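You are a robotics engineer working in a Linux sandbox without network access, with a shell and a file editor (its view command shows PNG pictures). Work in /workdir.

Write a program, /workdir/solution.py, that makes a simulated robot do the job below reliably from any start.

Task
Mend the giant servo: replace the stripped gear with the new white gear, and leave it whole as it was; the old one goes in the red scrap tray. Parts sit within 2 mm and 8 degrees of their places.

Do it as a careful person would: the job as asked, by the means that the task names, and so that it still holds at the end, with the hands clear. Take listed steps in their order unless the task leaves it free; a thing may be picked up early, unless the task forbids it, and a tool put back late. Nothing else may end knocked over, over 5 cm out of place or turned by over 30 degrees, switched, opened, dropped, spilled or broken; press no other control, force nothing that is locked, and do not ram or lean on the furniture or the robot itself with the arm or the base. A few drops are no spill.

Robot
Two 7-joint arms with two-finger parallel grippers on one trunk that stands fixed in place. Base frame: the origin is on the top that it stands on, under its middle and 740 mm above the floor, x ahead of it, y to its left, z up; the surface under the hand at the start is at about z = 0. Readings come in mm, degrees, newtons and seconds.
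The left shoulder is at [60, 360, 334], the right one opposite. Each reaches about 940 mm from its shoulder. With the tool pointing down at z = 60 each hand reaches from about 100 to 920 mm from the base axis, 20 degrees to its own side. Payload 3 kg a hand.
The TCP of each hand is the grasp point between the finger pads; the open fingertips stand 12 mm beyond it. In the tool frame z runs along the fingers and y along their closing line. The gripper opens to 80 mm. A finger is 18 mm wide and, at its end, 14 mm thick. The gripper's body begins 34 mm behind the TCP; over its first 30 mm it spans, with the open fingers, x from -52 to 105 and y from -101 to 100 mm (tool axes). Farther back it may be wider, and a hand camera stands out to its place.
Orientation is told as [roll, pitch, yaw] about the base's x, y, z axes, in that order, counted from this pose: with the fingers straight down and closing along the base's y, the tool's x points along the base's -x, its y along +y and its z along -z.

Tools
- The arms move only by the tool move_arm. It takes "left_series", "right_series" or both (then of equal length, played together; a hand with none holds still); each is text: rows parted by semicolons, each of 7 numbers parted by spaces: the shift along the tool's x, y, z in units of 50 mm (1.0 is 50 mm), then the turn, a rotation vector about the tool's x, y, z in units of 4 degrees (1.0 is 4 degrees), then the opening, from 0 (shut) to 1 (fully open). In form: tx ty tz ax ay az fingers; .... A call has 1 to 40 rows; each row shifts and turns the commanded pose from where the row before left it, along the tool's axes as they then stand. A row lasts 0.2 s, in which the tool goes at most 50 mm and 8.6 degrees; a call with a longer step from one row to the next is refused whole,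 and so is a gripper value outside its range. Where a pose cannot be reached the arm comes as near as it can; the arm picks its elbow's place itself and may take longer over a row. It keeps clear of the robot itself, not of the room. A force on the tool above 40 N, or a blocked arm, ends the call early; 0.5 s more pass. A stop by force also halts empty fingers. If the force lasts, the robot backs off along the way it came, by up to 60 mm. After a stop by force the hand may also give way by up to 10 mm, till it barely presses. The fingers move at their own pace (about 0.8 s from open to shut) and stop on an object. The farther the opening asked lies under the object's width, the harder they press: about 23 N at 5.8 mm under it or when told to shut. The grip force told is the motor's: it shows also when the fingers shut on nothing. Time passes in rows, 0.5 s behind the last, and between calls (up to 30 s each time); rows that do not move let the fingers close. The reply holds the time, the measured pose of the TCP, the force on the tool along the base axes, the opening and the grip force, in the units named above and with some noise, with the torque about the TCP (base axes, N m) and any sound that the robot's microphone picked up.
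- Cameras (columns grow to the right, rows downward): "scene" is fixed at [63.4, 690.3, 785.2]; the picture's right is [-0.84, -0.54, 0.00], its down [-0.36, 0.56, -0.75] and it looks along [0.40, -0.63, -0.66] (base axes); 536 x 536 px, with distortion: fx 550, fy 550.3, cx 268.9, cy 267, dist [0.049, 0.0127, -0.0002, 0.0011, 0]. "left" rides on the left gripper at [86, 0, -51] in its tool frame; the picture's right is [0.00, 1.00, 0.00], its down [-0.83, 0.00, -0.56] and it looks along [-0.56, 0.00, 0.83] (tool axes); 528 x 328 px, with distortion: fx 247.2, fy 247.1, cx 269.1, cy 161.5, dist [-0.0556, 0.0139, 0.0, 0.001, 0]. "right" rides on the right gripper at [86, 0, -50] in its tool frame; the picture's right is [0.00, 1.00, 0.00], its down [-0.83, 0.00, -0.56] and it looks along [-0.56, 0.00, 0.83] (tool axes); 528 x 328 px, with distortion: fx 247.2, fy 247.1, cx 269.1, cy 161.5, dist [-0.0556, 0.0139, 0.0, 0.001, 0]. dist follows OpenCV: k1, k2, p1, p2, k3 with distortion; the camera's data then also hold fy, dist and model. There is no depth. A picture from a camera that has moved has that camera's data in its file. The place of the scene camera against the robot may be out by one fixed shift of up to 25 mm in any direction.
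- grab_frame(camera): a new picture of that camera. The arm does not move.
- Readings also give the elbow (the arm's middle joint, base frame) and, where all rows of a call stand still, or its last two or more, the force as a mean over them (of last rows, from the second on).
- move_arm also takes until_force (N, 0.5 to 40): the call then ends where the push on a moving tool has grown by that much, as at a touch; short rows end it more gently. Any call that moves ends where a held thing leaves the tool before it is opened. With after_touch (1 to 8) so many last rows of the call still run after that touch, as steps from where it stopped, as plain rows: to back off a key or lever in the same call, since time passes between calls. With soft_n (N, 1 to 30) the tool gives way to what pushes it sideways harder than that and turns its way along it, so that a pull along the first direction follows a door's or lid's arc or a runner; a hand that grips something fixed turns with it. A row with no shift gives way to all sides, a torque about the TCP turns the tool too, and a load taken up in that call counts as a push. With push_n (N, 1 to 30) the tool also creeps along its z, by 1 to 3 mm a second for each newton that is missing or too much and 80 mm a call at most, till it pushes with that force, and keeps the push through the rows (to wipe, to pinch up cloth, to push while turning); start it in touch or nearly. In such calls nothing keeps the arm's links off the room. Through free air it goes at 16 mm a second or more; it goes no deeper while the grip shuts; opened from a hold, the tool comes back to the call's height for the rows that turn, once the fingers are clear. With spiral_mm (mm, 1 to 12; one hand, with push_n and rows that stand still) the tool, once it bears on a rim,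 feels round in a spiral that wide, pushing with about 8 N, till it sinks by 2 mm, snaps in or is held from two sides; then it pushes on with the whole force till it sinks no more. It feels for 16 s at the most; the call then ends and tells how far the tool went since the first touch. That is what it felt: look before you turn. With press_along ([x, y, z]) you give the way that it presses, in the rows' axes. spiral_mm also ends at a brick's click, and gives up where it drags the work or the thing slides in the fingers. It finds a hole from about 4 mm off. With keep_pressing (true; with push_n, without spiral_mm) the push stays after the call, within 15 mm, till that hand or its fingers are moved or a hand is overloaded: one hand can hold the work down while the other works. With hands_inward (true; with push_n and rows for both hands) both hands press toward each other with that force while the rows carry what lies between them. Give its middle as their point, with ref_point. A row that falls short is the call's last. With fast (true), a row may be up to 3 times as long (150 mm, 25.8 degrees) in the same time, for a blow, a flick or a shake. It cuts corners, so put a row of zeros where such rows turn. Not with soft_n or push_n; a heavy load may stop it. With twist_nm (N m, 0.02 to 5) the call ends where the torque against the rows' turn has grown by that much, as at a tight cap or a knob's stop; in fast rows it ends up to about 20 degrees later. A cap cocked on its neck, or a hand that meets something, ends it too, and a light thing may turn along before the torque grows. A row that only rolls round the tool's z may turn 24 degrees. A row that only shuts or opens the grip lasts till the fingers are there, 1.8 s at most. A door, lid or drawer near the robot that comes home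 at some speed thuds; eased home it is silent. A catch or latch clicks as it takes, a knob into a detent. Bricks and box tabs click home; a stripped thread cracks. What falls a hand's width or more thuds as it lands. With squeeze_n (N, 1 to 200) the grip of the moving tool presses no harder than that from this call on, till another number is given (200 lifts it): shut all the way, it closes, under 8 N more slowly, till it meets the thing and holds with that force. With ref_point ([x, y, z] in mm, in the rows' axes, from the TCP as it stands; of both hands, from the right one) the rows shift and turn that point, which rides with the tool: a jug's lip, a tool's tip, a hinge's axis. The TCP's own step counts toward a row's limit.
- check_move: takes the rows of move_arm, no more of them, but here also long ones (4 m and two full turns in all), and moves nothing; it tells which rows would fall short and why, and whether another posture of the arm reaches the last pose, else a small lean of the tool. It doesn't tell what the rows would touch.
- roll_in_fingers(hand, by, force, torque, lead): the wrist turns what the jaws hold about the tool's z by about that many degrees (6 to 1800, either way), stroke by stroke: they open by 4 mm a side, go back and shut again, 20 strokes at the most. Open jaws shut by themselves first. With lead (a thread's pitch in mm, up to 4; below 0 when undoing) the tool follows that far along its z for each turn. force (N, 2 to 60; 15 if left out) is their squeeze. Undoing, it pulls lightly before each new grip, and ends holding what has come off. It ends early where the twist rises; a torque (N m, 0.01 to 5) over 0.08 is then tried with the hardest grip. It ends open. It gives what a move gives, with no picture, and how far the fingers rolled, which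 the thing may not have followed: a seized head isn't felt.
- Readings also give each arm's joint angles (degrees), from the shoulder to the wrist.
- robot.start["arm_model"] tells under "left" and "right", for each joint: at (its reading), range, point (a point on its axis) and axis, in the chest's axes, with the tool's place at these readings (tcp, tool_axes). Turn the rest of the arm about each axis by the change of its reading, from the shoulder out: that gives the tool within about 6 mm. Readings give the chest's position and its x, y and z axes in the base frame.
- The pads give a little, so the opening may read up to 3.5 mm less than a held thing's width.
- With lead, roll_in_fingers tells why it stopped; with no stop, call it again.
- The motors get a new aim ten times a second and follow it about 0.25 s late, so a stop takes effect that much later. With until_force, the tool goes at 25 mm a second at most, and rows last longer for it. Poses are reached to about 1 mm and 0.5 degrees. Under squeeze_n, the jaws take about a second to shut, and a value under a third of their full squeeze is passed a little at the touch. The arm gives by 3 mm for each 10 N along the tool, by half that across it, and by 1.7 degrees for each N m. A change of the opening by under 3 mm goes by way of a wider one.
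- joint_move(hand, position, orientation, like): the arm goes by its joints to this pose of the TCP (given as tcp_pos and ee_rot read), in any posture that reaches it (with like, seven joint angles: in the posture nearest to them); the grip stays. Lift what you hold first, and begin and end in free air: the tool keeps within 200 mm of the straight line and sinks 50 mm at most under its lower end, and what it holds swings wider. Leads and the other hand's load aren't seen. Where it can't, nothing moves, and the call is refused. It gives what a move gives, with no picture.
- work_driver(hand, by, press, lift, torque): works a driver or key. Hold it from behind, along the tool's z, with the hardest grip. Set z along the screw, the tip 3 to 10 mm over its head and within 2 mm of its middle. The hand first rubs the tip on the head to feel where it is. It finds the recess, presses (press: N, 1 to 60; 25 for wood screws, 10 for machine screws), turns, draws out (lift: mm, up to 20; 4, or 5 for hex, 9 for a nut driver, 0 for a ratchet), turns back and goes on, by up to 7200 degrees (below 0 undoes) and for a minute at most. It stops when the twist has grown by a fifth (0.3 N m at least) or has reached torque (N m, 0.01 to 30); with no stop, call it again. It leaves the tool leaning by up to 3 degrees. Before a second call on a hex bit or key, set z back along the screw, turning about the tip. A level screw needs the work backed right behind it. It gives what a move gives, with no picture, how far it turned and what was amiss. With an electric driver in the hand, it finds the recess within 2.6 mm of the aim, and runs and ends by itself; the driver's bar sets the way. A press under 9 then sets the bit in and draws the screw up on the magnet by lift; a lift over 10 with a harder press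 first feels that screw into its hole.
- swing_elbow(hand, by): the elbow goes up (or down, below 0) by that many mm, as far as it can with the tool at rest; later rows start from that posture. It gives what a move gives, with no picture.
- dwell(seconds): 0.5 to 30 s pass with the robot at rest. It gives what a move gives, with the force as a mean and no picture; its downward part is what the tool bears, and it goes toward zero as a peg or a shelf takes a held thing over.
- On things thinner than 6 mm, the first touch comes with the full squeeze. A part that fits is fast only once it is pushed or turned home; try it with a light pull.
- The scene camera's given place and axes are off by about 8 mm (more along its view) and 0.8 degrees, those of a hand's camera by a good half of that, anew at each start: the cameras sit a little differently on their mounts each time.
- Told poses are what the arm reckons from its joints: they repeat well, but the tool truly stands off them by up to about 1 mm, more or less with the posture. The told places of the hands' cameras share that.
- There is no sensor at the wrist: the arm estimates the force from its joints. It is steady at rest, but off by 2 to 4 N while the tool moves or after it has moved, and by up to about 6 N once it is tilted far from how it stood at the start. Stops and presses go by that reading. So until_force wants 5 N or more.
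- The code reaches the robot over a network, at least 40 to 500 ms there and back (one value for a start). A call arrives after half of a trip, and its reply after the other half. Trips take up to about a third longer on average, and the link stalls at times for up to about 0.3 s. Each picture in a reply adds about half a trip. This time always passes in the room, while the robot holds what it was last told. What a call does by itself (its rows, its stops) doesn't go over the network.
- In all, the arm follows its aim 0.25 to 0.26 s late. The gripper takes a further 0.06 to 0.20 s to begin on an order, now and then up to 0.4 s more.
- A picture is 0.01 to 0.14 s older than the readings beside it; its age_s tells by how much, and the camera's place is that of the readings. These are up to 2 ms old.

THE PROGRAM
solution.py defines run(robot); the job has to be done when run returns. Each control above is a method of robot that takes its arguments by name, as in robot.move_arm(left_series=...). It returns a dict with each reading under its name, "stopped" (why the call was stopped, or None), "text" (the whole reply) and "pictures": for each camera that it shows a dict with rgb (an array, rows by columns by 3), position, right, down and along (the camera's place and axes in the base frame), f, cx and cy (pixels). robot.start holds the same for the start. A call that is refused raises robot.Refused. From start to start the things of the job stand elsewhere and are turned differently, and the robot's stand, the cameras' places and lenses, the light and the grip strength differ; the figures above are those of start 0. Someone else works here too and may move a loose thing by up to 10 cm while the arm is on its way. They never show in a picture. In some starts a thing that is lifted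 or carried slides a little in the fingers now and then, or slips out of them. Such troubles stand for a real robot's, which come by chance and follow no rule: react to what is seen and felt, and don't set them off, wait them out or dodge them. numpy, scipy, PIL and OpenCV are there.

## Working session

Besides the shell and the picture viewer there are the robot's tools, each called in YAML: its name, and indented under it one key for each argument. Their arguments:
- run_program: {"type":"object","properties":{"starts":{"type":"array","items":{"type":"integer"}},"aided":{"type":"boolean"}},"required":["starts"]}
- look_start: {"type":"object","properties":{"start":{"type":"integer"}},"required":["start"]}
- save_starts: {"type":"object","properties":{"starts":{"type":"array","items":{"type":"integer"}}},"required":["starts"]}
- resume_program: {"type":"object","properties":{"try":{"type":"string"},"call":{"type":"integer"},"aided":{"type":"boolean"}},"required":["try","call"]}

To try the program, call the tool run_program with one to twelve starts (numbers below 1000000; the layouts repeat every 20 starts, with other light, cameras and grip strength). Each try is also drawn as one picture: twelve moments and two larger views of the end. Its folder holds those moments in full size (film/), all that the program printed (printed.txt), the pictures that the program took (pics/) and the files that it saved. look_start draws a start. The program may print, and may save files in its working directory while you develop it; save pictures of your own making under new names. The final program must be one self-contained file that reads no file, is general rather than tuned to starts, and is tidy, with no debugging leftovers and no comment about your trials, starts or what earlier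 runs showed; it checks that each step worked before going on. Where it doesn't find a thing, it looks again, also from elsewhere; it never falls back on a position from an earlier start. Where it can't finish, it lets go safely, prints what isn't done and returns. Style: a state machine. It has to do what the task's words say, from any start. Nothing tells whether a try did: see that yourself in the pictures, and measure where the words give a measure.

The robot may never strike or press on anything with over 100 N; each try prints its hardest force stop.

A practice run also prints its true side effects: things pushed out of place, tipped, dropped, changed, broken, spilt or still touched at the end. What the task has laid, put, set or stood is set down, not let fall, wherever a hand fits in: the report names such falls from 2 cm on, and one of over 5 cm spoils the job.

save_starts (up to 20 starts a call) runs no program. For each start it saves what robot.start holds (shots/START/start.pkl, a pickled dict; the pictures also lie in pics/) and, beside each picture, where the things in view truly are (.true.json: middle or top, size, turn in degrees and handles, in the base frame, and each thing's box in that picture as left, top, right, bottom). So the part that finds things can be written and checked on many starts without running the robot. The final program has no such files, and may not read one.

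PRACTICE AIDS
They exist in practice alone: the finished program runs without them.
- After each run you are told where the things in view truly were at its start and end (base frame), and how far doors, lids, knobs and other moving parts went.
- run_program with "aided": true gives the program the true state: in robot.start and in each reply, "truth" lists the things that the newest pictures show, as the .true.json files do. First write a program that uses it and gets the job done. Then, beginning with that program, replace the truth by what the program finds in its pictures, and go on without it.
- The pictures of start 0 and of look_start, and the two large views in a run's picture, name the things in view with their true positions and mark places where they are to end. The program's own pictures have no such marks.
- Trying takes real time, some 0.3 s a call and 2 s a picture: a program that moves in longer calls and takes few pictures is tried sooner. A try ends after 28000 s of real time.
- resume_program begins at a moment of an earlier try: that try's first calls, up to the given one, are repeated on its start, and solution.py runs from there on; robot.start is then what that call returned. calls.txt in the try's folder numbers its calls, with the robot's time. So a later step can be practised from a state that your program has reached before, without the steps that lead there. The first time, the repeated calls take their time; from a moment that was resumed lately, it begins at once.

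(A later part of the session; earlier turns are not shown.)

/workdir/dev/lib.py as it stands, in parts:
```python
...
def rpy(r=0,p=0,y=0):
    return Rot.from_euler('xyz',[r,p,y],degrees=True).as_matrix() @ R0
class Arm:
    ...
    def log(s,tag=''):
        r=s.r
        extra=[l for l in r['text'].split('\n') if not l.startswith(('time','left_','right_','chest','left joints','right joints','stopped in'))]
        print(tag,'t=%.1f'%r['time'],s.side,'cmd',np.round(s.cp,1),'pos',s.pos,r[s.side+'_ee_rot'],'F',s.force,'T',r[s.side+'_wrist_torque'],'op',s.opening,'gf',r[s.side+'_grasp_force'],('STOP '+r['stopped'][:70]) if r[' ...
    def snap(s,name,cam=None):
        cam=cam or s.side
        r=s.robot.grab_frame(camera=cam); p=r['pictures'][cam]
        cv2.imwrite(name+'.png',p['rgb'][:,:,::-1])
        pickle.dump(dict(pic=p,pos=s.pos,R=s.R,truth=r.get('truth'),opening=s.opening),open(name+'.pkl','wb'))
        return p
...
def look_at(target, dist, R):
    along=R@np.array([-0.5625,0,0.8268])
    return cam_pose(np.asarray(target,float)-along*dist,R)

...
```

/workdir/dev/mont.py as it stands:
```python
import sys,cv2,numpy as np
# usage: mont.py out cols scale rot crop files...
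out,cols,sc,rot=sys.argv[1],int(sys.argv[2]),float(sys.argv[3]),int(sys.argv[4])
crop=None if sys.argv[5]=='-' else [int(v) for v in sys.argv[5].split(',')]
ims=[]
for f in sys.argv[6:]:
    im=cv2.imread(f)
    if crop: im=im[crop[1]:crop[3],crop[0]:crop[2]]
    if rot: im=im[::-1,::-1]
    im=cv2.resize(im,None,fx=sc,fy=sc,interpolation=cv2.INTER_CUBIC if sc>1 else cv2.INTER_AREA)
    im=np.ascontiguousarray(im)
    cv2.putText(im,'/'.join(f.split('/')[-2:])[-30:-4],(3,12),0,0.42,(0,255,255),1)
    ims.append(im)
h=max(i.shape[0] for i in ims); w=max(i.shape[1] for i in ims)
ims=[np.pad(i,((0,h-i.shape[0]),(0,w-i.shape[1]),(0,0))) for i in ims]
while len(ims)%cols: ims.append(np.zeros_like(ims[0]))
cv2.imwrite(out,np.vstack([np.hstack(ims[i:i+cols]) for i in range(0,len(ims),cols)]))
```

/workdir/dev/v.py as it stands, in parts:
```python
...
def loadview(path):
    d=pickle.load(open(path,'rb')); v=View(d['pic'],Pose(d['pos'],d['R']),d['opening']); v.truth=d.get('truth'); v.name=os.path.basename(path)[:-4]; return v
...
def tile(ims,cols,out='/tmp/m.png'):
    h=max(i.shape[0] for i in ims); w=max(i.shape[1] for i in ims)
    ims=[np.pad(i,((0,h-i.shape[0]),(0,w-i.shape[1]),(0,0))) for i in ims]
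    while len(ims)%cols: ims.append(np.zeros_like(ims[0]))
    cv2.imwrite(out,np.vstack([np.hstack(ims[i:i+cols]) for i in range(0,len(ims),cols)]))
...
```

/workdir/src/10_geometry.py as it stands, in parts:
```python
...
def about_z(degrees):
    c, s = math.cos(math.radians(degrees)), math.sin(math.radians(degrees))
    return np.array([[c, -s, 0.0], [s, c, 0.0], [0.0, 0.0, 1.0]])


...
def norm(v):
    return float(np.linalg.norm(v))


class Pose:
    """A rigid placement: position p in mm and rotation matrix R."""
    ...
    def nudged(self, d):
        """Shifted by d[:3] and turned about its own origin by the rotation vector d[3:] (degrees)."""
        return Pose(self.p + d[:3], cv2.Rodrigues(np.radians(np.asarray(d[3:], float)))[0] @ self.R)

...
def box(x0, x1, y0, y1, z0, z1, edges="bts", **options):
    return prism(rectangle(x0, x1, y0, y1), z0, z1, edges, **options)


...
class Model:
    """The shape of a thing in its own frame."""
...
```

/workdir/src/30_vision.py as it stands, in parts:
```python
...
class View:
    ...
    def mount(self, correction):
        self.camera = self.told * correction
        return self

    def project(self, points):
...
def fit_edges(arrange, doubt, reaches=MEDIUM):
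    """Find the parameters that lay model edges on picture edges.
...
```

View /tmp/m.png

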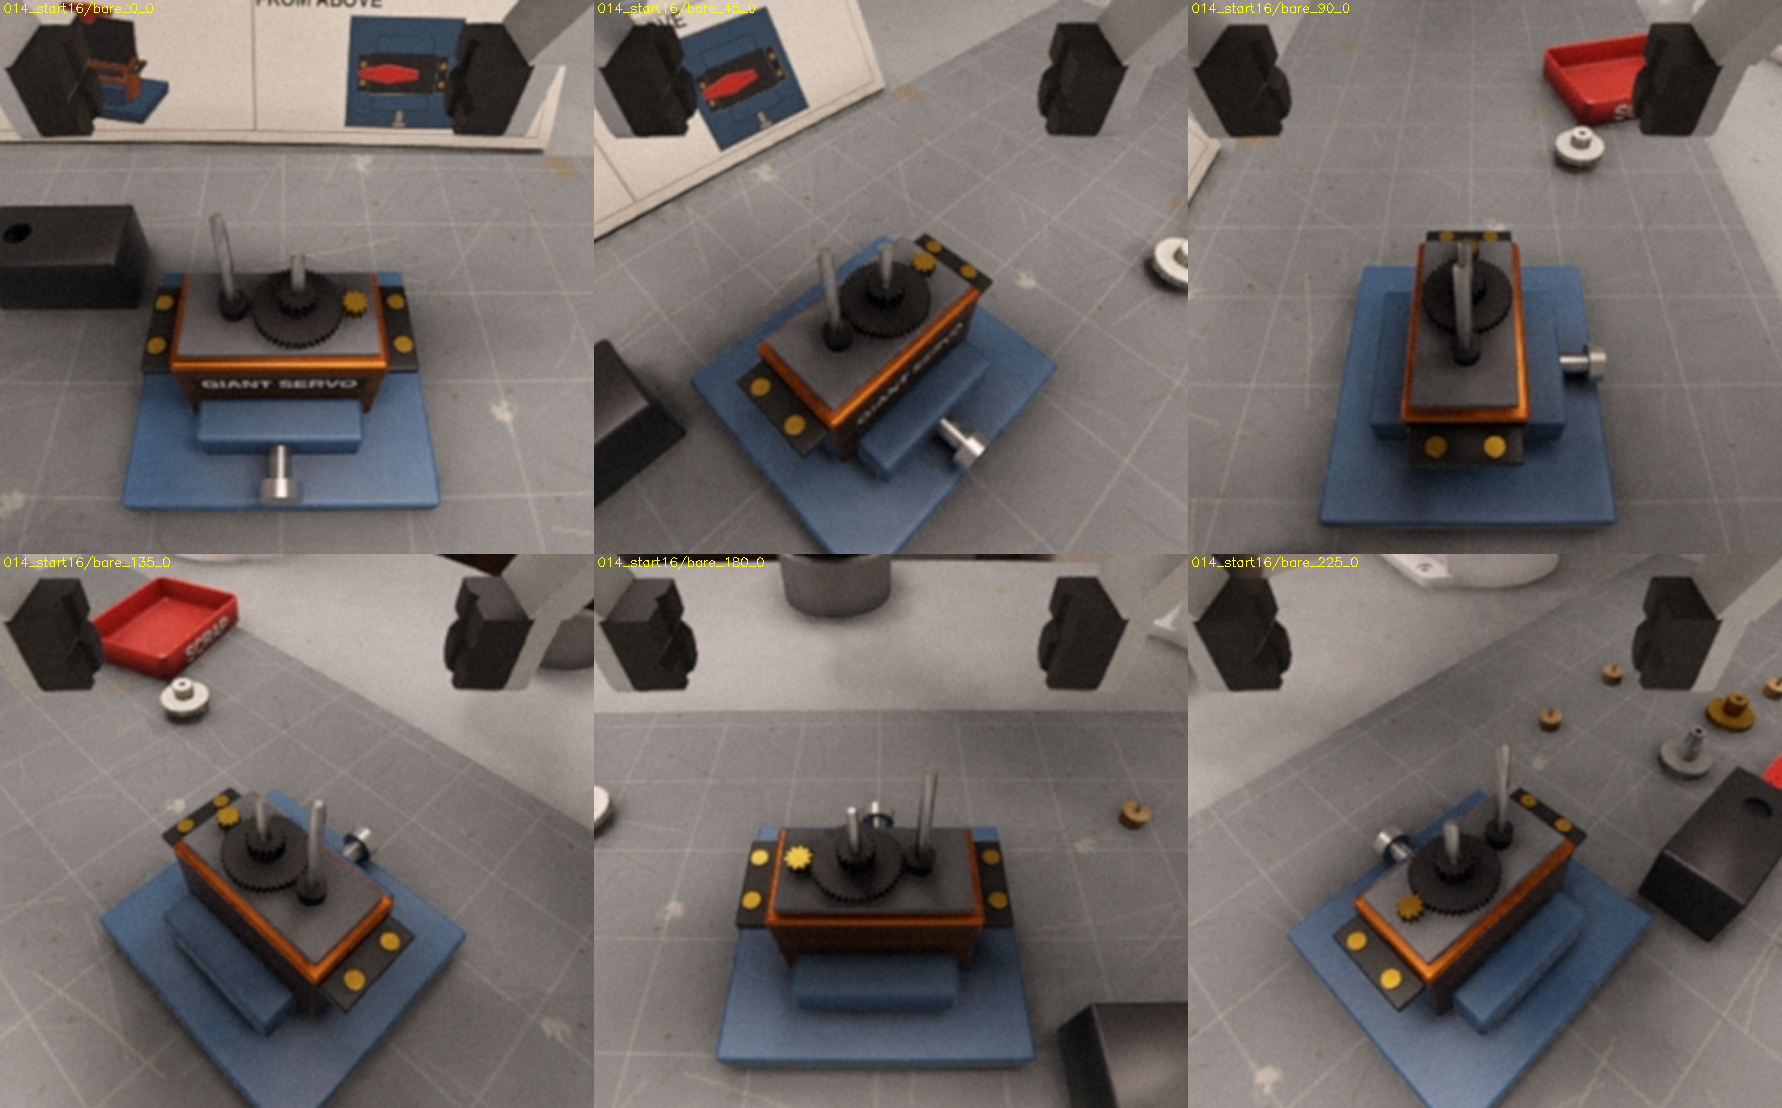

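```bash
cd /workdir && cat > dev/m2.py <<'EOF'
exec(open('/workdir/dev/v.py').read())
from scipy.optimize import least_squares
FINGER=Model(box(-9,9,0,14,-12,12))
D='runs/014_start16/'
x16=np.load('/tmp/x16.npy'); c=Pose().nudged(x16[:6])
# screws by colour in the bare views, triangulated
vs=[loadview(p).mount(c) for p in sorted(glob.glob(D+'bare_*.pkl'))]
S=np.array([357,41,12.])
obs=[]
for k,v in enumerate(vs):
    f=v.smooth; y=(f[...,0]+f[...,1])/2-f[...,2]
    m=((y>45)&(f[...,1]>0.62*f[...,0])).astype(np.uint8)
    n,lab,st,cen=cv2.connectedComponentsWithStats(m)
    for sx in (-1,1):
        for sy in (-1,1):
            q=v.project(S+[sx*9,sy*43,50])
            d=np.linalg.norm(cen[1:]-q,axis=1); i=d.argmin()
            if d[i]<9 and st[i+1,4]>25: obs.append((k,sx,sy,cen[i+1])); 
print(len(obs))
def res(x):
    cc=Pose().nudged(x[:6]); s=Pose(S).nudged([x[6],x[7],0,0,0,x[8]])
    return np.r_[np.concatenate([vs[k].mount(cc).project(s([sx*x[9],sy*x[10],x[11]]))-q for k,sx,sy,q in obs]),(x[:6]-x16[:6])/[1,1,1,.2,.2,.2]]
r=least_squares(res,np.r_[x16[:6],0,0,0,9,43,50],loss='soft_l1',f_scale=0.5); print(r.x,np.abs(r.fun).mean())
print(r.fun[:-6].reshape(-1,2).T)
EOF
python3 dev/m2.py
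```

```text
23
[-4.08 -4.66 -3.67 -0.12  0.25  0.3  -0.28 -0.68 -0.25  9.3  44.3  52.19] 0.4836312263190913
[[ 0.45 -0.01  0.18 -0.14  2.61 -0.29 -0.1   0.09 -0.07  0.2   0.08  0.21 -0.31 -0.11 -0.32 -0.16  0.07  0.11 -3.64  0.13  0.01  0.02 -0.08]
 [-0.05 -0.09 -0.12  0.    6.31  0.22  0.23  0.36 -0.03 -0.32 -0.31 -0.06  0.2  -0.13  0.03 -0.21 -0.19 -0.22  5.69 -0.29  0.15 -0.2   0.08]]
```

```bash
cd /workdir && cat > dev/dimfit.py <<'EOF'
exec(open('/workdir/dev/v.py').read())
from functools import lru_cache
FINGER=Model(box(-9,9,0,14,-12,12))
def dimfit(build,dims,scene,doubt,reaches=(4,3,2,2),dd=1.5):
    """build(**dims)->Model(s); scene(x,model)->items"""
    keys=list(dims); n=len(doubt); base=np.array([dims[k] for k in keys],float)
    @lru_cache(200)
    def mk(t): return build(**dict(zip(keys,base+np.array(t))))
    def arr(x): return scene(x[:n],mk(tuple(x[n:])))
    x,sh=fit_edges(arr,list(doubt)+[dd]*len(keys),reaches)
    out={k:round(float(v),2) for k,v in zip(keys,base+x[n:])}
    return x[:n],out,sh,arr(x)
# keep sample counts constant while the dimensions vary
_cnt={}
def _sample(self,a,b,face,other_face,outline_only,spacing):
    n=max(1,int(np.floor(norm(b-a)/spacing/1.0+0.3137)))
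    t=(b-a)/norm(b-a)
    for f in (np.arange(n)+0.5)/n: self.samples.append([*(a+f*(b-a)),*t,*face,*other_face,outline_only])
EOF
cat > dev/m3.py <<'EOF'
exec(open('/workdir/dev/dimfit.py').read())
D='runs/014_start16/'
x16=np.array([-4.08,-4.66,-3.67,-0.12,0.25,0.3]); c=Pose().nudged(x16)
vs=[loadview(p).mount(c) for p in sorted(glob.glob(D+'bare_*.pkl'))]
s=Pose([356.72,40.32,12],about_z(-0.25))
def ortho(v,o,ex,ey,w,h,sc=6):
    g=np.mgrid[0:h*sc,0:w*sc]/sc
    P=s(np.array(o)+g[1][...,None]*np.array(ex)+g[0][...,None]*np.array(ey))
    px=v.project(P).astype(np.float32)
    im=cv2.remap(v.rgb[:,:,::-1],px[...,0],px[...,1],cv2.INTER_CUBIC)
    return im
# plane sweep: mean of all views on a level plane is sharp for the things lying in it
ims=[]
for z in (8,10,26,30,52.2,58,62,66):
    m=np.median([ortho(v,(-70,70,z),(1,0,0),(0,-1,0),140,140,3).astype(np.float32) for v in vs],0)
    m=np.clip(m*1.4,0,255).astype(np.uint8).copy()
    for k in range(0,140,10): cv2.line(m,(k*3,0),(k*3,8),(0,255,0),1); cv2.line(m,(0,k*3),(8,k*3),(0,255,0),1)
    cv2.putText(m,'z %g'%z,(10,24),0,0.6,(0,255,255),1); ims.append(m)
tile(ims,4)
EOF
python3 dev/m3.py
```

```text
(no output)
```

View /tmp/m.png

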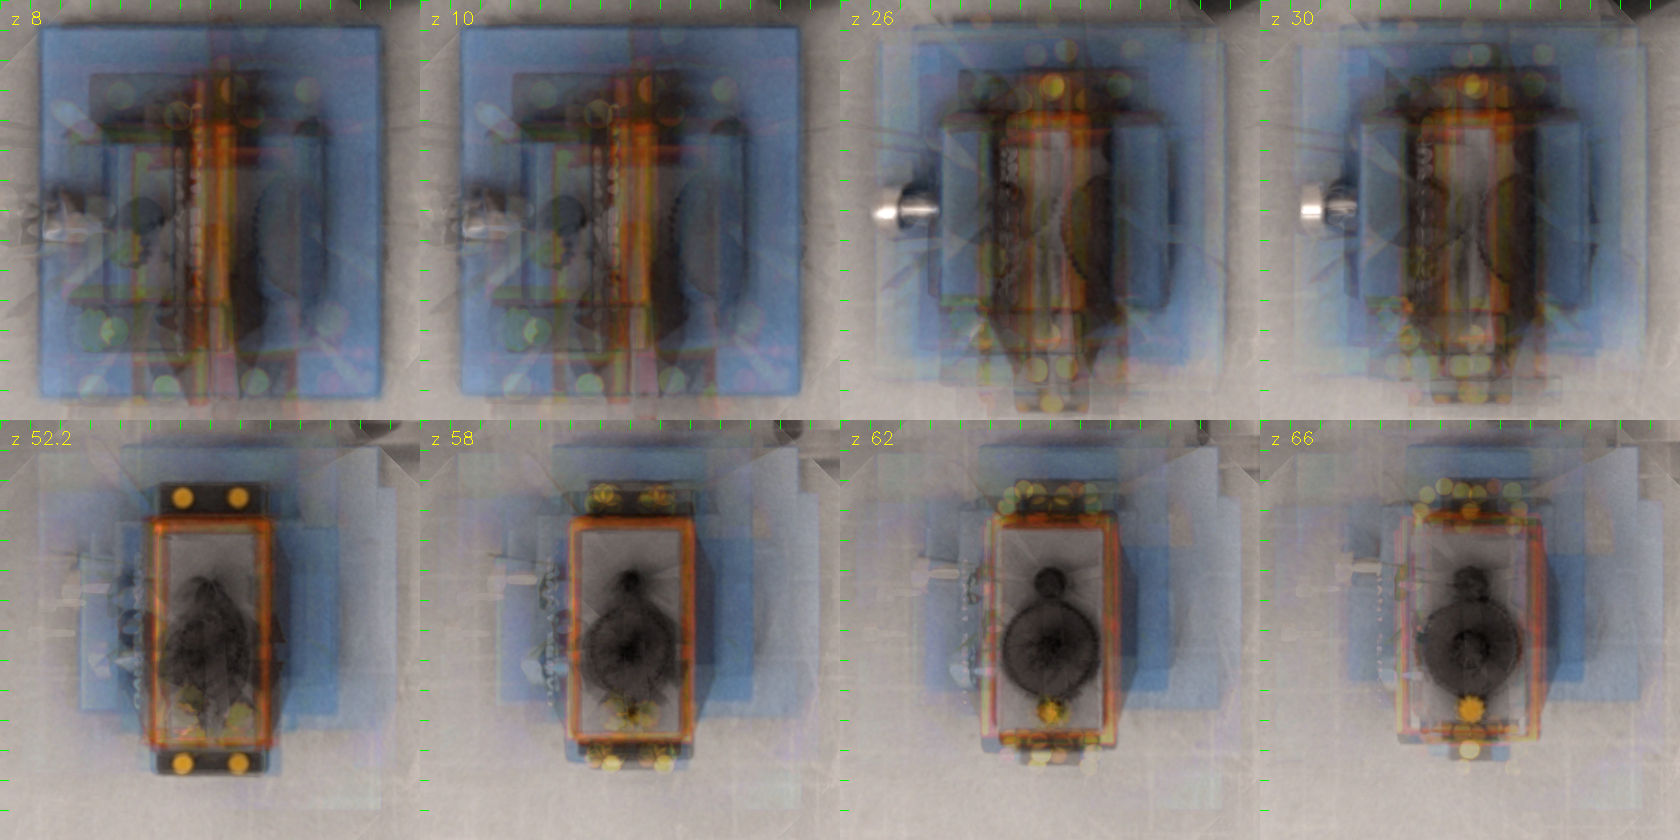

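```bash
cd /workdir && D=runs/014_start16 && python3 dev/mont.py /tmp/m.png 3 2.2 1 130,130,410,328 $D/fing_1.png $D/fing_0.5.png $D/fing_0.png $D/lift_124_14.png $D/lift_98_28.png $D/lift_114_21.png $D/lift_104_19.png $D/lift_98_18.png $D/grip_98_18.png; python3 - <<'EOF'
import pickle,json,glob
d=pickle.load(open('/workdir/runs/014_start16/parts_90_0.pkl','rb'))
for t in d['truth']: print({k:v for k,v in t.items() if k not in ('box',)})
zs=set()
for s in range(20):
    d=pickle.load(open(f'/workdir/shots/{s}/start.pkl','rb'))
    for f in glob.glob(f'/workdir/shots/{s}/pics/*.true.json'):
        j=json.load(open(f))
        for t in (j if isinstance(j,list) else j.get('things',[])):
            if 'gear cover' in t.get('name',''): zs.add(tuple(t['foot_top_z']))
print(zs)
EOF
```

```text
{'name': 'white gear', 'centre': [287.0, -120.0, 27.0], 'size': [30.0, 30.0, 13.0], 'yaw': -90.0, 'tilt': 0, 'foot_top_z': [20.0, 33.0]}
{'name': 'brass gear', 'centre': [367.0, 270.0, 20.0], 'size': [30.0, 30.0, 17.0], 'yaw': -90.0, 'tilt': 0, 'foot_top_z': [12.0, 29.0]}
{'name': 'output gear', 'centre': [367.0, 210.0, 25.0], 'size': [30.0, 30.0, 26.0], 'yaw': -80.0, 'tilt': 0, 'foot_top_z': [12.0, 38.0]}
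{'name': 'gear cover', 'centre': [416.0, 150.0, 31.0], 'size': [73.0, 40.0, 38.0], 'yaw': -90.0, 'tilt': 0, 'foot_top_z': [12.0, 50.0]}
{'name': 'red servo arm', 'centre': [417.0, 240.0, 19.0], 'size': [64.0, 18.0, 14.0], 'yaw': -99.0, 'tilt': 0, 'foot_top_z': [12.0, 26.0]}
{'name': 'stripped gear', 'centre': [417.0, 310.0, 19.0], 'size': [30.0, 30.0, 13.0], 'yaw': -90.0, 'tilt': 0, 'foot_top_z': [12.0, 25.0]}
{'name': 'red scrap tray', 'top': [244.0, -204.0, 16.0], 'size': [90.0, 70.0], 'yaw': -162.0}
{'name': 'clamped giant servo', 'centre': [357.0, 41.0, 66.0], 'size': [120.0, 110.0, 107.0], 'yaw': -90.0, 'tilt': 0, 'foot_top_z': [12.0, 119.0]}
{'name': 'servo project board', 'centre': [357.0, 40.0, 14.0], 'size': [880.0, 330.0, 27.0], 'yaw': -90.0, 'tilt': 0, 'foot_top_z': [0.0, 27.0]}
{'name': 'servo leaflet', 'centre': [642.0, 58.0, 133.0], 'size': [420.0, 193.0, 265.0], 'yaw': -92.0, 'tilt': 0, 'foot_top_z': [0.0, 265.0]}
{'name': 'red scrap tray', 'centre': [244.0, -204.0, 23.0], 'size': [100.0, 80.0, 22.0], 'yaw': -162.0, 'tilt': 0, 'foot_top_z': [12.0, 34.0]}
{(70.0, 108.0)}
```

View /tmp/m.png

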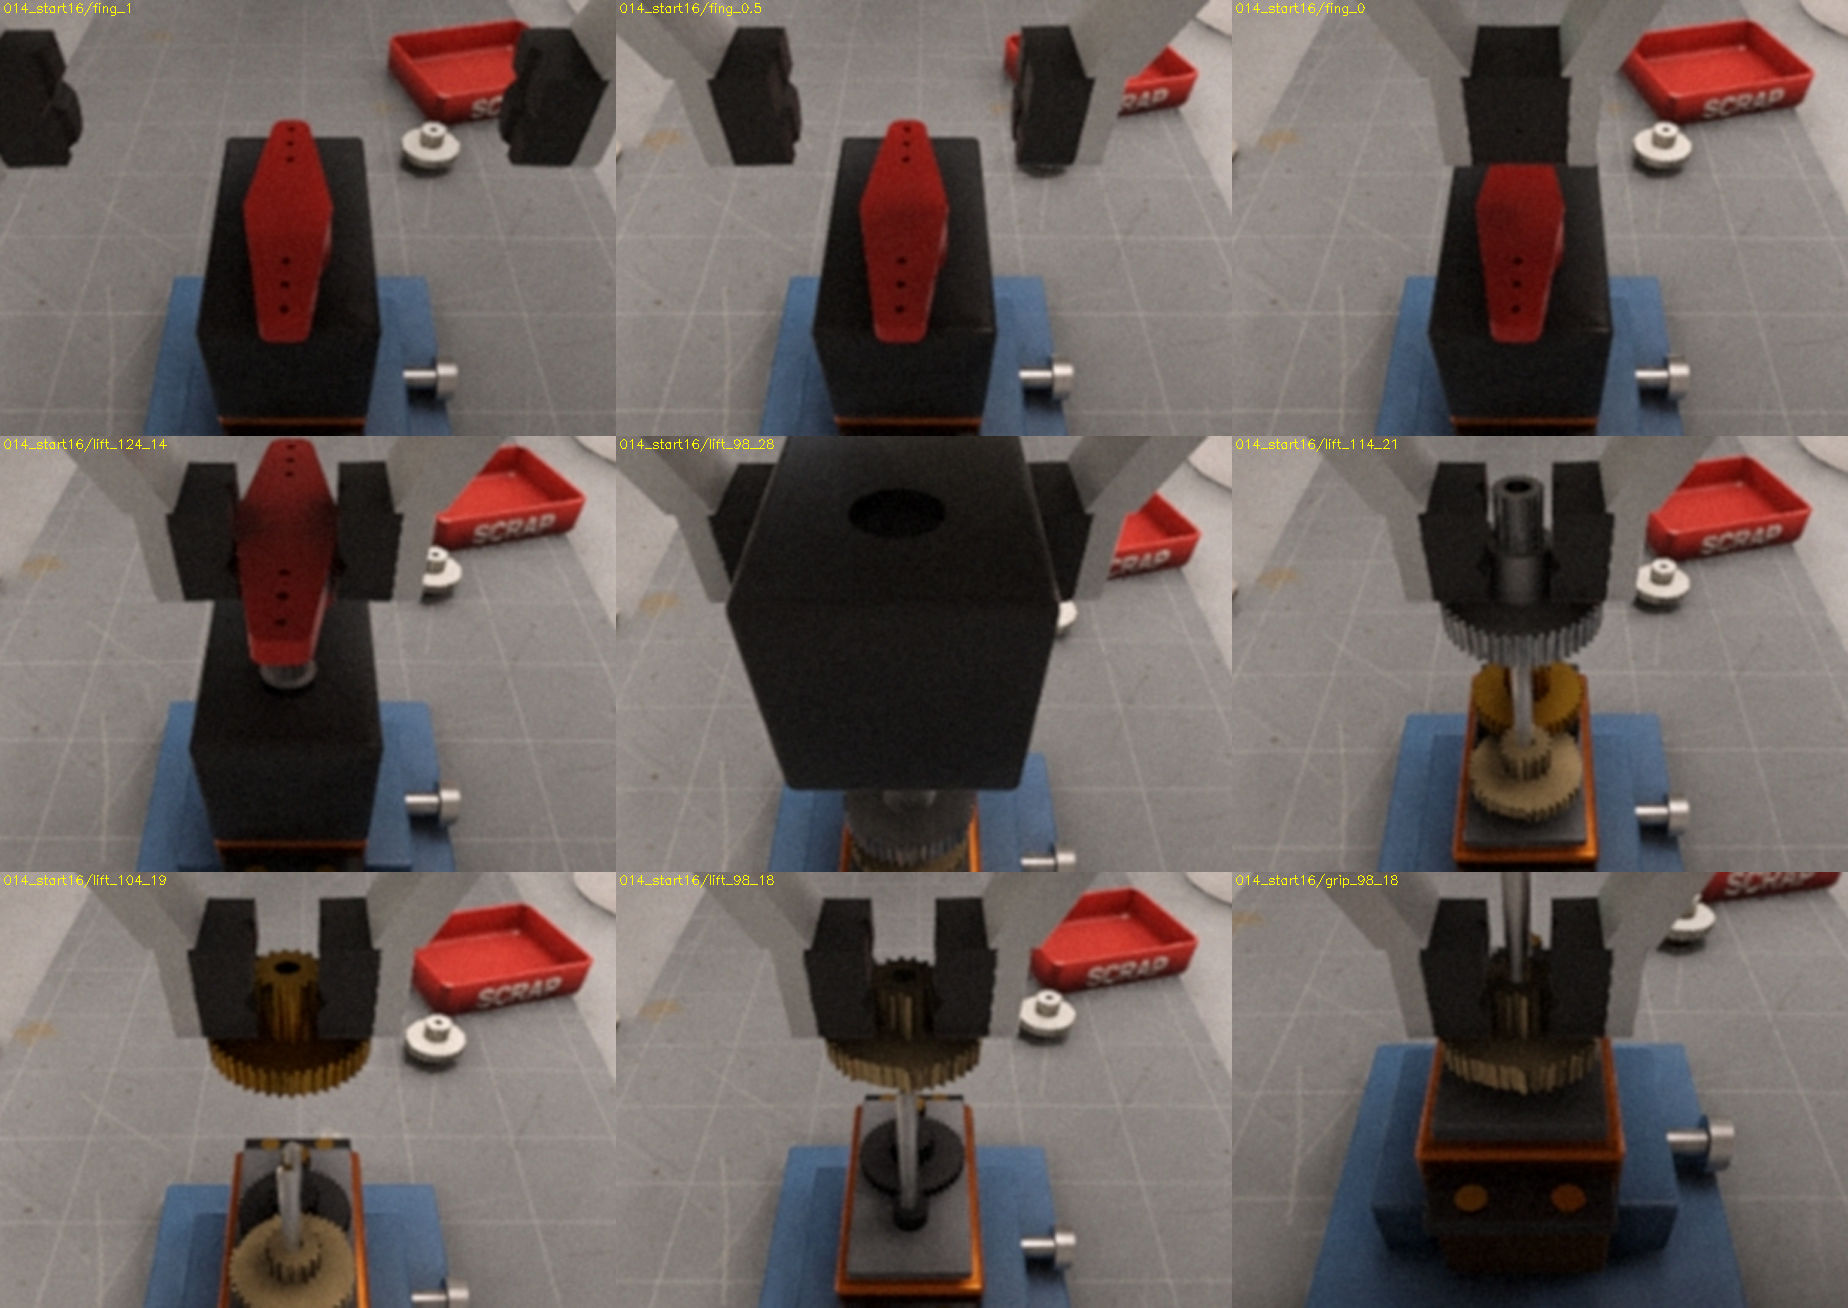

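```bash
cd /workdir && cat > dev/e9.py <<'EOF'
def run(robot):
    L=Arm(robot,'left'); Rr=Arm(robot,'right')
    Rr.go([350,-400,350],log=False)
    S=np.array([356.6,190,0.])
    R=rpy(0,0,-90)
    def go(*a,**k):
        r=L.go(*a,log=False,hold=2,**k)
        if r['stopped'] or 'out of reach' in r['text']: L.log()
    go(S+[40,40,250],R)
    def tour(tag,C,views):
        for i,(yaw,dist,dx,dy) in enumerate(views):
            Rk=rpy(0,0,yaw)
            p=look_at(C,dist,Rk)+[dx,dy,0]
            go(p,Rk); L.snap(f'{tag}_{i}')
    V=[(-90,150,0,0),(-90,150,75,0),(-90,150,-50,0),(-90,150,0,-50),(-90,150,0,45),(-90,230,0,0),(-45,150,0,0),(-135,150,0,0),(-180,150,0,0)]
    tour('closed',S+[0,0,90],[(-90,170,0,0),(-30,170,0,0),(-90,170,70,0),(-150,170,0,0)])
    go(S+[0,16,160],R)
    def mv(y,z,dz,op,park):
        go(S+[0,y,150],R,grip=op); go(S+[0,y,z],step=10); L.snap(f'open_{int(z)}_{int(dz)}'); L.go(grip=0,hold=4,log=False); L.snap(f'grip_{int(z)}_{int(dz)}')
        go(S+[0,y,130+dz],step=10); L.snap(f'lift_{int(z)}_{int(dz)}'); P=S+[*park,0]
        go(P+[0,0,130+dz]); go(P+[0,0,17+dz]); L.go(P+[0,0,9+dz],until_force=6,step=1,log=False); L.go(grip=op,hold=3,log=False); L.snap(f'put_{int(z)}_{int(dz)}'); go(P+[0,0,150])
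    mv(16,124,14,0.45,(85,215)); mv(0,98,28,0.8,(75,125))
    mv(16,114,21,0.3,(40,190)); mv(-5.7,105,20,0.3,(85,285)); mv(16,98,18,0.3,(50,250))
    go(grip=1)
    tour('bare',S+[0,0,90],V)
    go(S+[40,100,200],R)
    tour('parts',S+[65,225,20],[(-90,140,0,0),(-90,140,0,50),(-90,140,20,-70),(-135,140,0,0),(-50,140,0,0)])
    go(S+[20,100,200],R); go(S+[0,-100,200],R)
    tour('tray',S+[-20,-160,25],[(-90,150,0,0),(-90,130,-50,0),(-135,150,0,0),(-45,150,0,0)])
EOF
cat dev/lib.py dev/e9.py > solution.py
```

```text
(no output)
```

run_program:
  starts: [0]
  aided: true

```text
start 0: the program ran to its end; ended at 158 s after 116 calls; force stops 0; side effects: none; picture: runs/015_start0/film.png
truly, at the start (base frame, mm): white gear middle [287.0, 30.0, 27.0], turned -90.0 degrees; gear cover middle [357.0, 190.0, 89.0], turned -90.0 degrees; red servo arm middle [357.0, 206.0, 117.0], turned -90.0 degrees; red scrap tray top [377.0, 25.0, 16.0], turned 62.0 degrees; servo leaflet middle [638.0, 114.0, 133.0], turned -90.0 degrees; red scrap tray middle [377.0, 25.0, 23.0], turned 62.0 degrees; clamped giant servo middle [357.0, 190.0, 66.0], turned -90.0 degrees; servo project board middle [357.0, 190.0, 14.0], turned -90.0 degrees
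truly, at the end (base frame, mm): black gear middle [356.0, 184.0, 80.0], turned -90.0 degrees; white gear middle [287.0, 30.0, 27.0], turned -90.0 degrees; brass gear middle [441.0, 475.0, 20.0], turned -90.0 degrees; output gear middle [361.0, 423.0, 25.0], turned -89.0 degrees; gear cover middle [431.0, 315.0, 31.0], turned -90.0 degrees; red servo arm middle [442.0, 405.0, 19.0], turned -90.0 degrees; stripped gear middle [407.0, 439.0, 19.0], turned -90.0 degrees; red scrap tray top [377.0, 25.0, 16.0], turned 62.0 degrees; red scrap tray middle [377.0, 25.0, 23.0], turned 62.0 degrees; clamped giant servo middle [356.0, 191.0, 66.0], turned -90.0 degrees; servo project board middle [357.0, 190.0, 14.0], turned -90.0 degrees; servo leaflet middle [638.0, 114.0, 133.0], turned -90.0 degrees; white signal plug middle [387.0, -592.0, 5.0], turned -90.0 degrees
```

```bash
cd /workdir && D=runs/015_start0 && cat $D/printed.txt | cut -c1-300; python3 dev/mont.py /tmp/m.png 3 1.15 1 - $D/put_124_14.png $D/put_98_28.png $D/put_114_21.png $D/put_105_20.png $D/put_98_18.png $D/parts_0.png $D/parts_1.png $D/parts_2.png $D/parts_3.png $D/tray_0.png $D/tray_1.png $D/tray_2.png
```

```text
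(no output)
```

View /tmp/m.png

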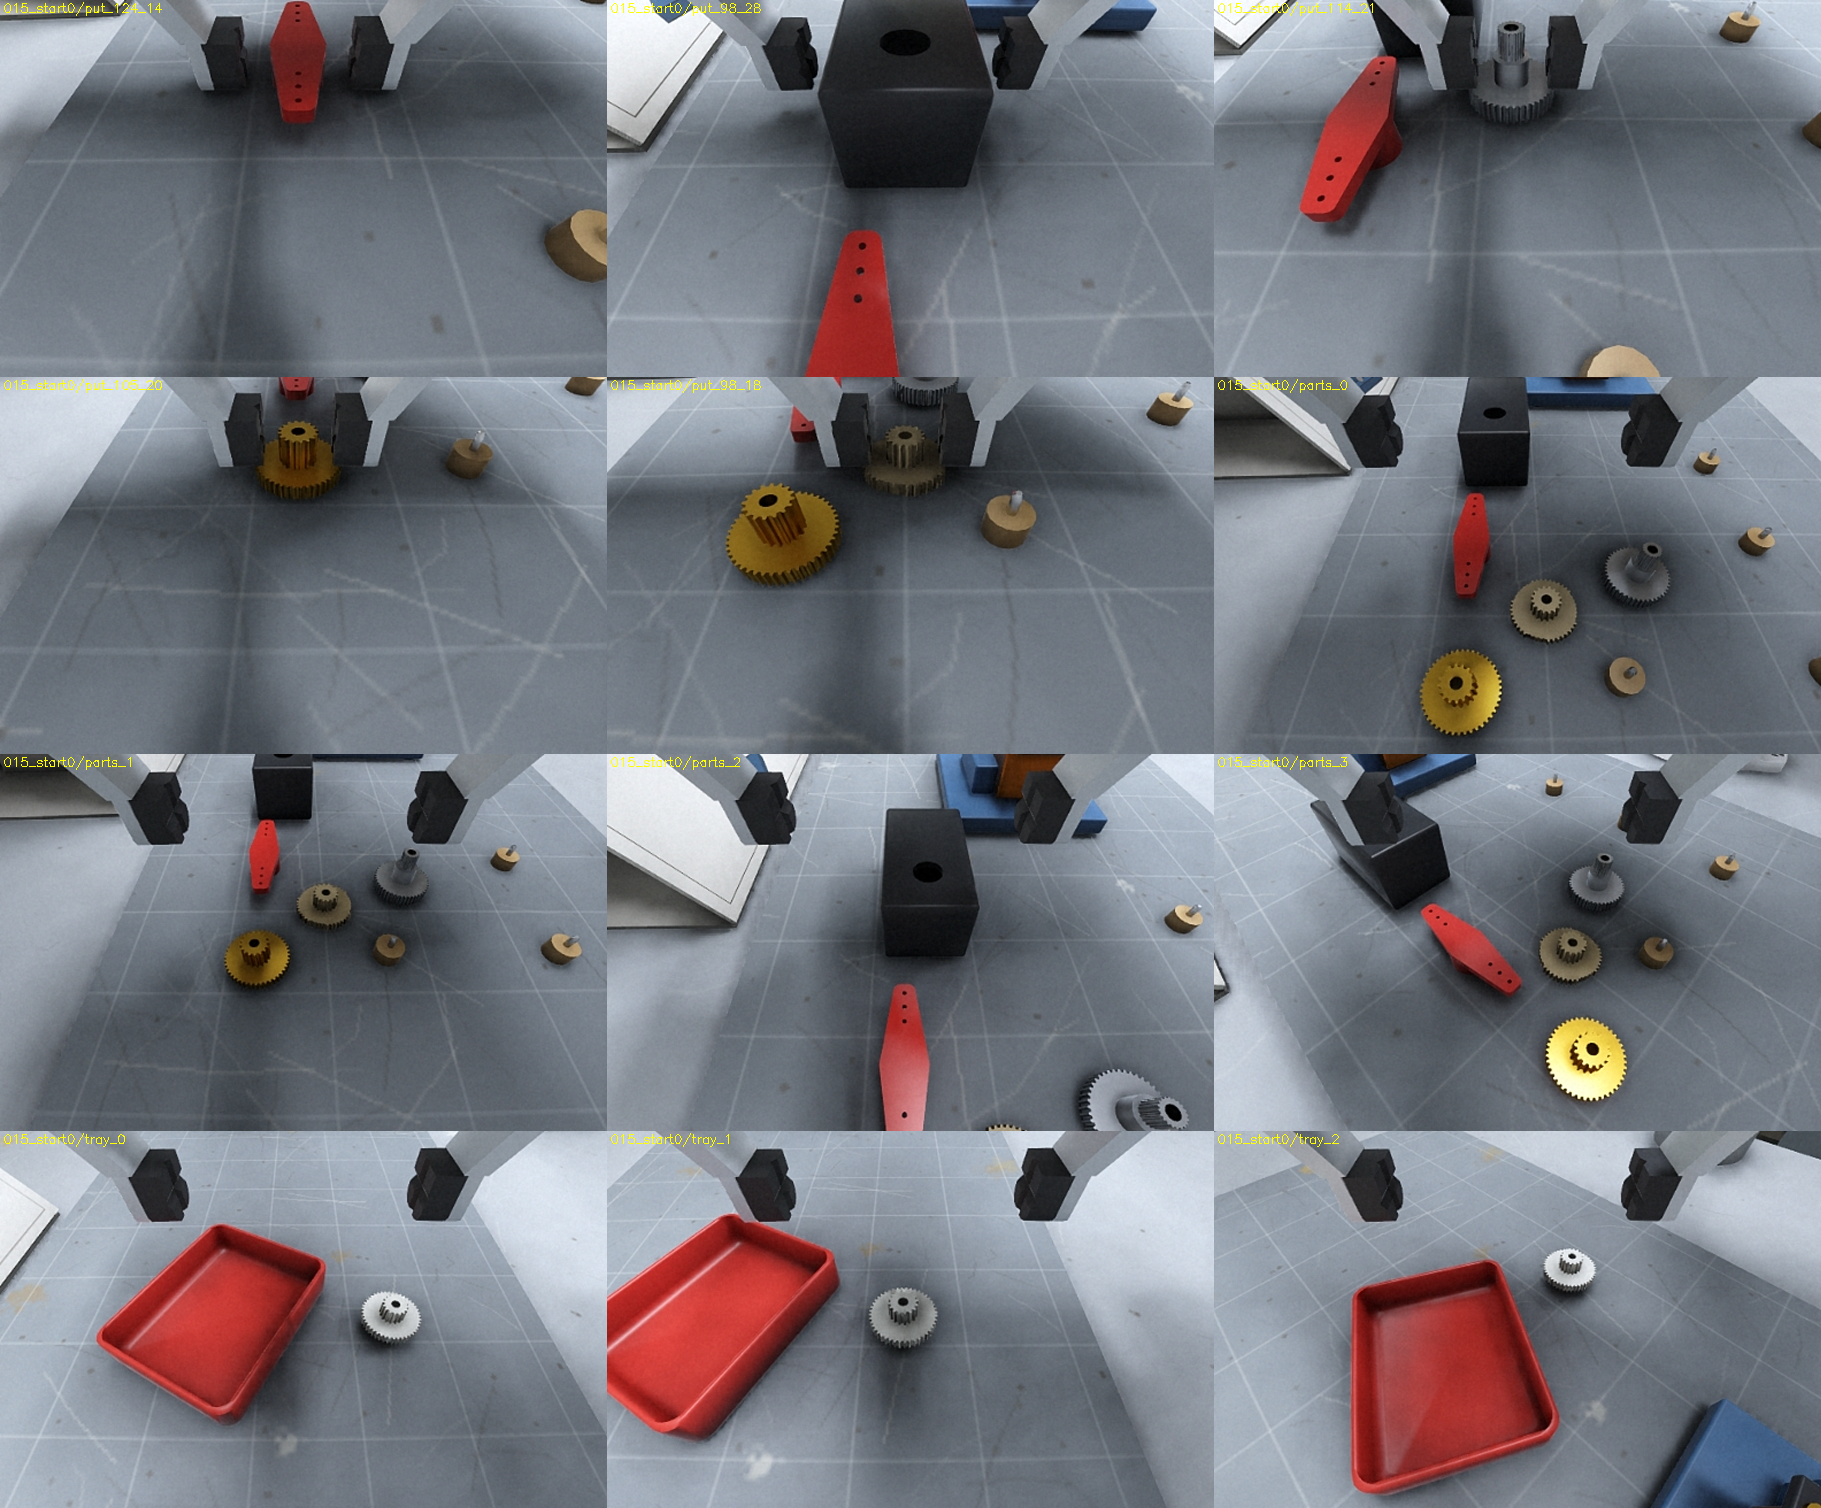

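```bash
cd /workdir && cat > dev/m2.py <<'EOF'
exec(open('/workdir/dev/v.py').read())
from scipy.optimize import least_squares
FINGER=Model(box(-9,9,0,14,-12,12))
D='runs/015_start0/'
vs=[loadview(p) for p in sorted(glob.glob(D+'bare_*.pkl'))]
S=np.array([356.3,190.7,12.])
x=np.r_[np.zeros(9),9.3,44.3,52.2]
for it,tol in enumerate((18,6,2.5)):
    obs=[]
    for k,v in enumerate(vs):
        v.mount(Pose().nudged(x[:6])); s=Pose(S).nudged([x[6],x[7],0,0,0,x[8]])
        f=v.smooth; y=(f[...,0]+f[...,1])/2-f[...,2]
        m=((y>30)&(f[...,1]>0.62*f[...,0])).astype(np.uint8)
        n,lab,st,cen=cv2.connectedComponentsWithStats(m)
        for sx in (-1,1):
            for sy in (-1,1):
                q=v.project(s([sx*x[9],sy*x[10],x[11]]))
                d=np.linalg.norm(cen[1:]-q,axis=1)+100*(st[1:,4]<15); i=d.argmin()
                if d[i]<tol: obs.append((k,sx,sy,cen[i+1]))
    def res(x):
        cc=Pose().nudged(x[:6]); s=Pose(S).nudged([x[6],x[7],0,0,0,x[8]])
        return np.r_[np.concatenate([vs[k].mount(cc).project(s([sx*x[9],sy*x[10],x[11]]))-q for k,sx,sy,q in obs]),x[:6]/[50,50,50,5,5,5],(x[11]-52)*3]
    r=least_squares(res,x,loss='cauchy',f_scale=[2,0.5,0.3][it]); x=r.x; print(len(obs),r.x,np.abs(r.fun).mean())
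print(np.c_[[o[0] for o in obs],r.fun[:-7].reshape(-1,2)].T)
np.save('/tmp/x0.npy',x)
EOF
python3 dev/m2.py;  D=runs/015_start0; python3 dev/mont.py /tmp/m.png 3 2 1 110,20,430,300 $D/bare_0.png $D/bare_1.png $D/bare_8.png $D/closed_0.png $D/closed_1.png $D/closed_3.png
```

```text
31 [-0.04 -4.17  1.76 -0.01  0.29  0.22  0.3  -0.69  0.22  9.   42.9  52.  ] 0.540211520731505
29 [ 0.18 -3.96  2.09  0.08  0.22  0.24  0.35 -0.8   0.22  8.99 42.95 52.  ] 0.2790222817997955
27 [ 0.25 -3.98  2.07  0.07  0.2   0.24  0.35 -0.8   0.22  8.98 42.96 52.  ] 0.10293150892636906
[[ 0.    0.    0.    0.    1.    1.    1.    2.    2.    2.    3.    3.    4.    4.    5.    5.    5.    6.    6.    6.    7.    7.    7.    8.    8.    8.    8.  ]
 [ 0.31  0.22  0.1   0.06 -0.07 -0.17 -0.16 -0.04 -0.1  -0.21 -0.16 -0.42  0.01  0.06 -0.01  0.21  0.05 -0.02  0.1   0.33  0.11  0.03  0.03  0.07 -0.05 -0.1  -0.09]
 [-0.03  0.18  0.21  0.22 -0.05 -0.23  0.14  0.05  0.07  0.15 -0.07  0.11 -0.15 -0.16  0.07 -0.05  0.06 -0.02 -0.12 -0.15 -0.05 -0.03 -0.02 -0.06  0.16 -0.09 -0.09]]
```

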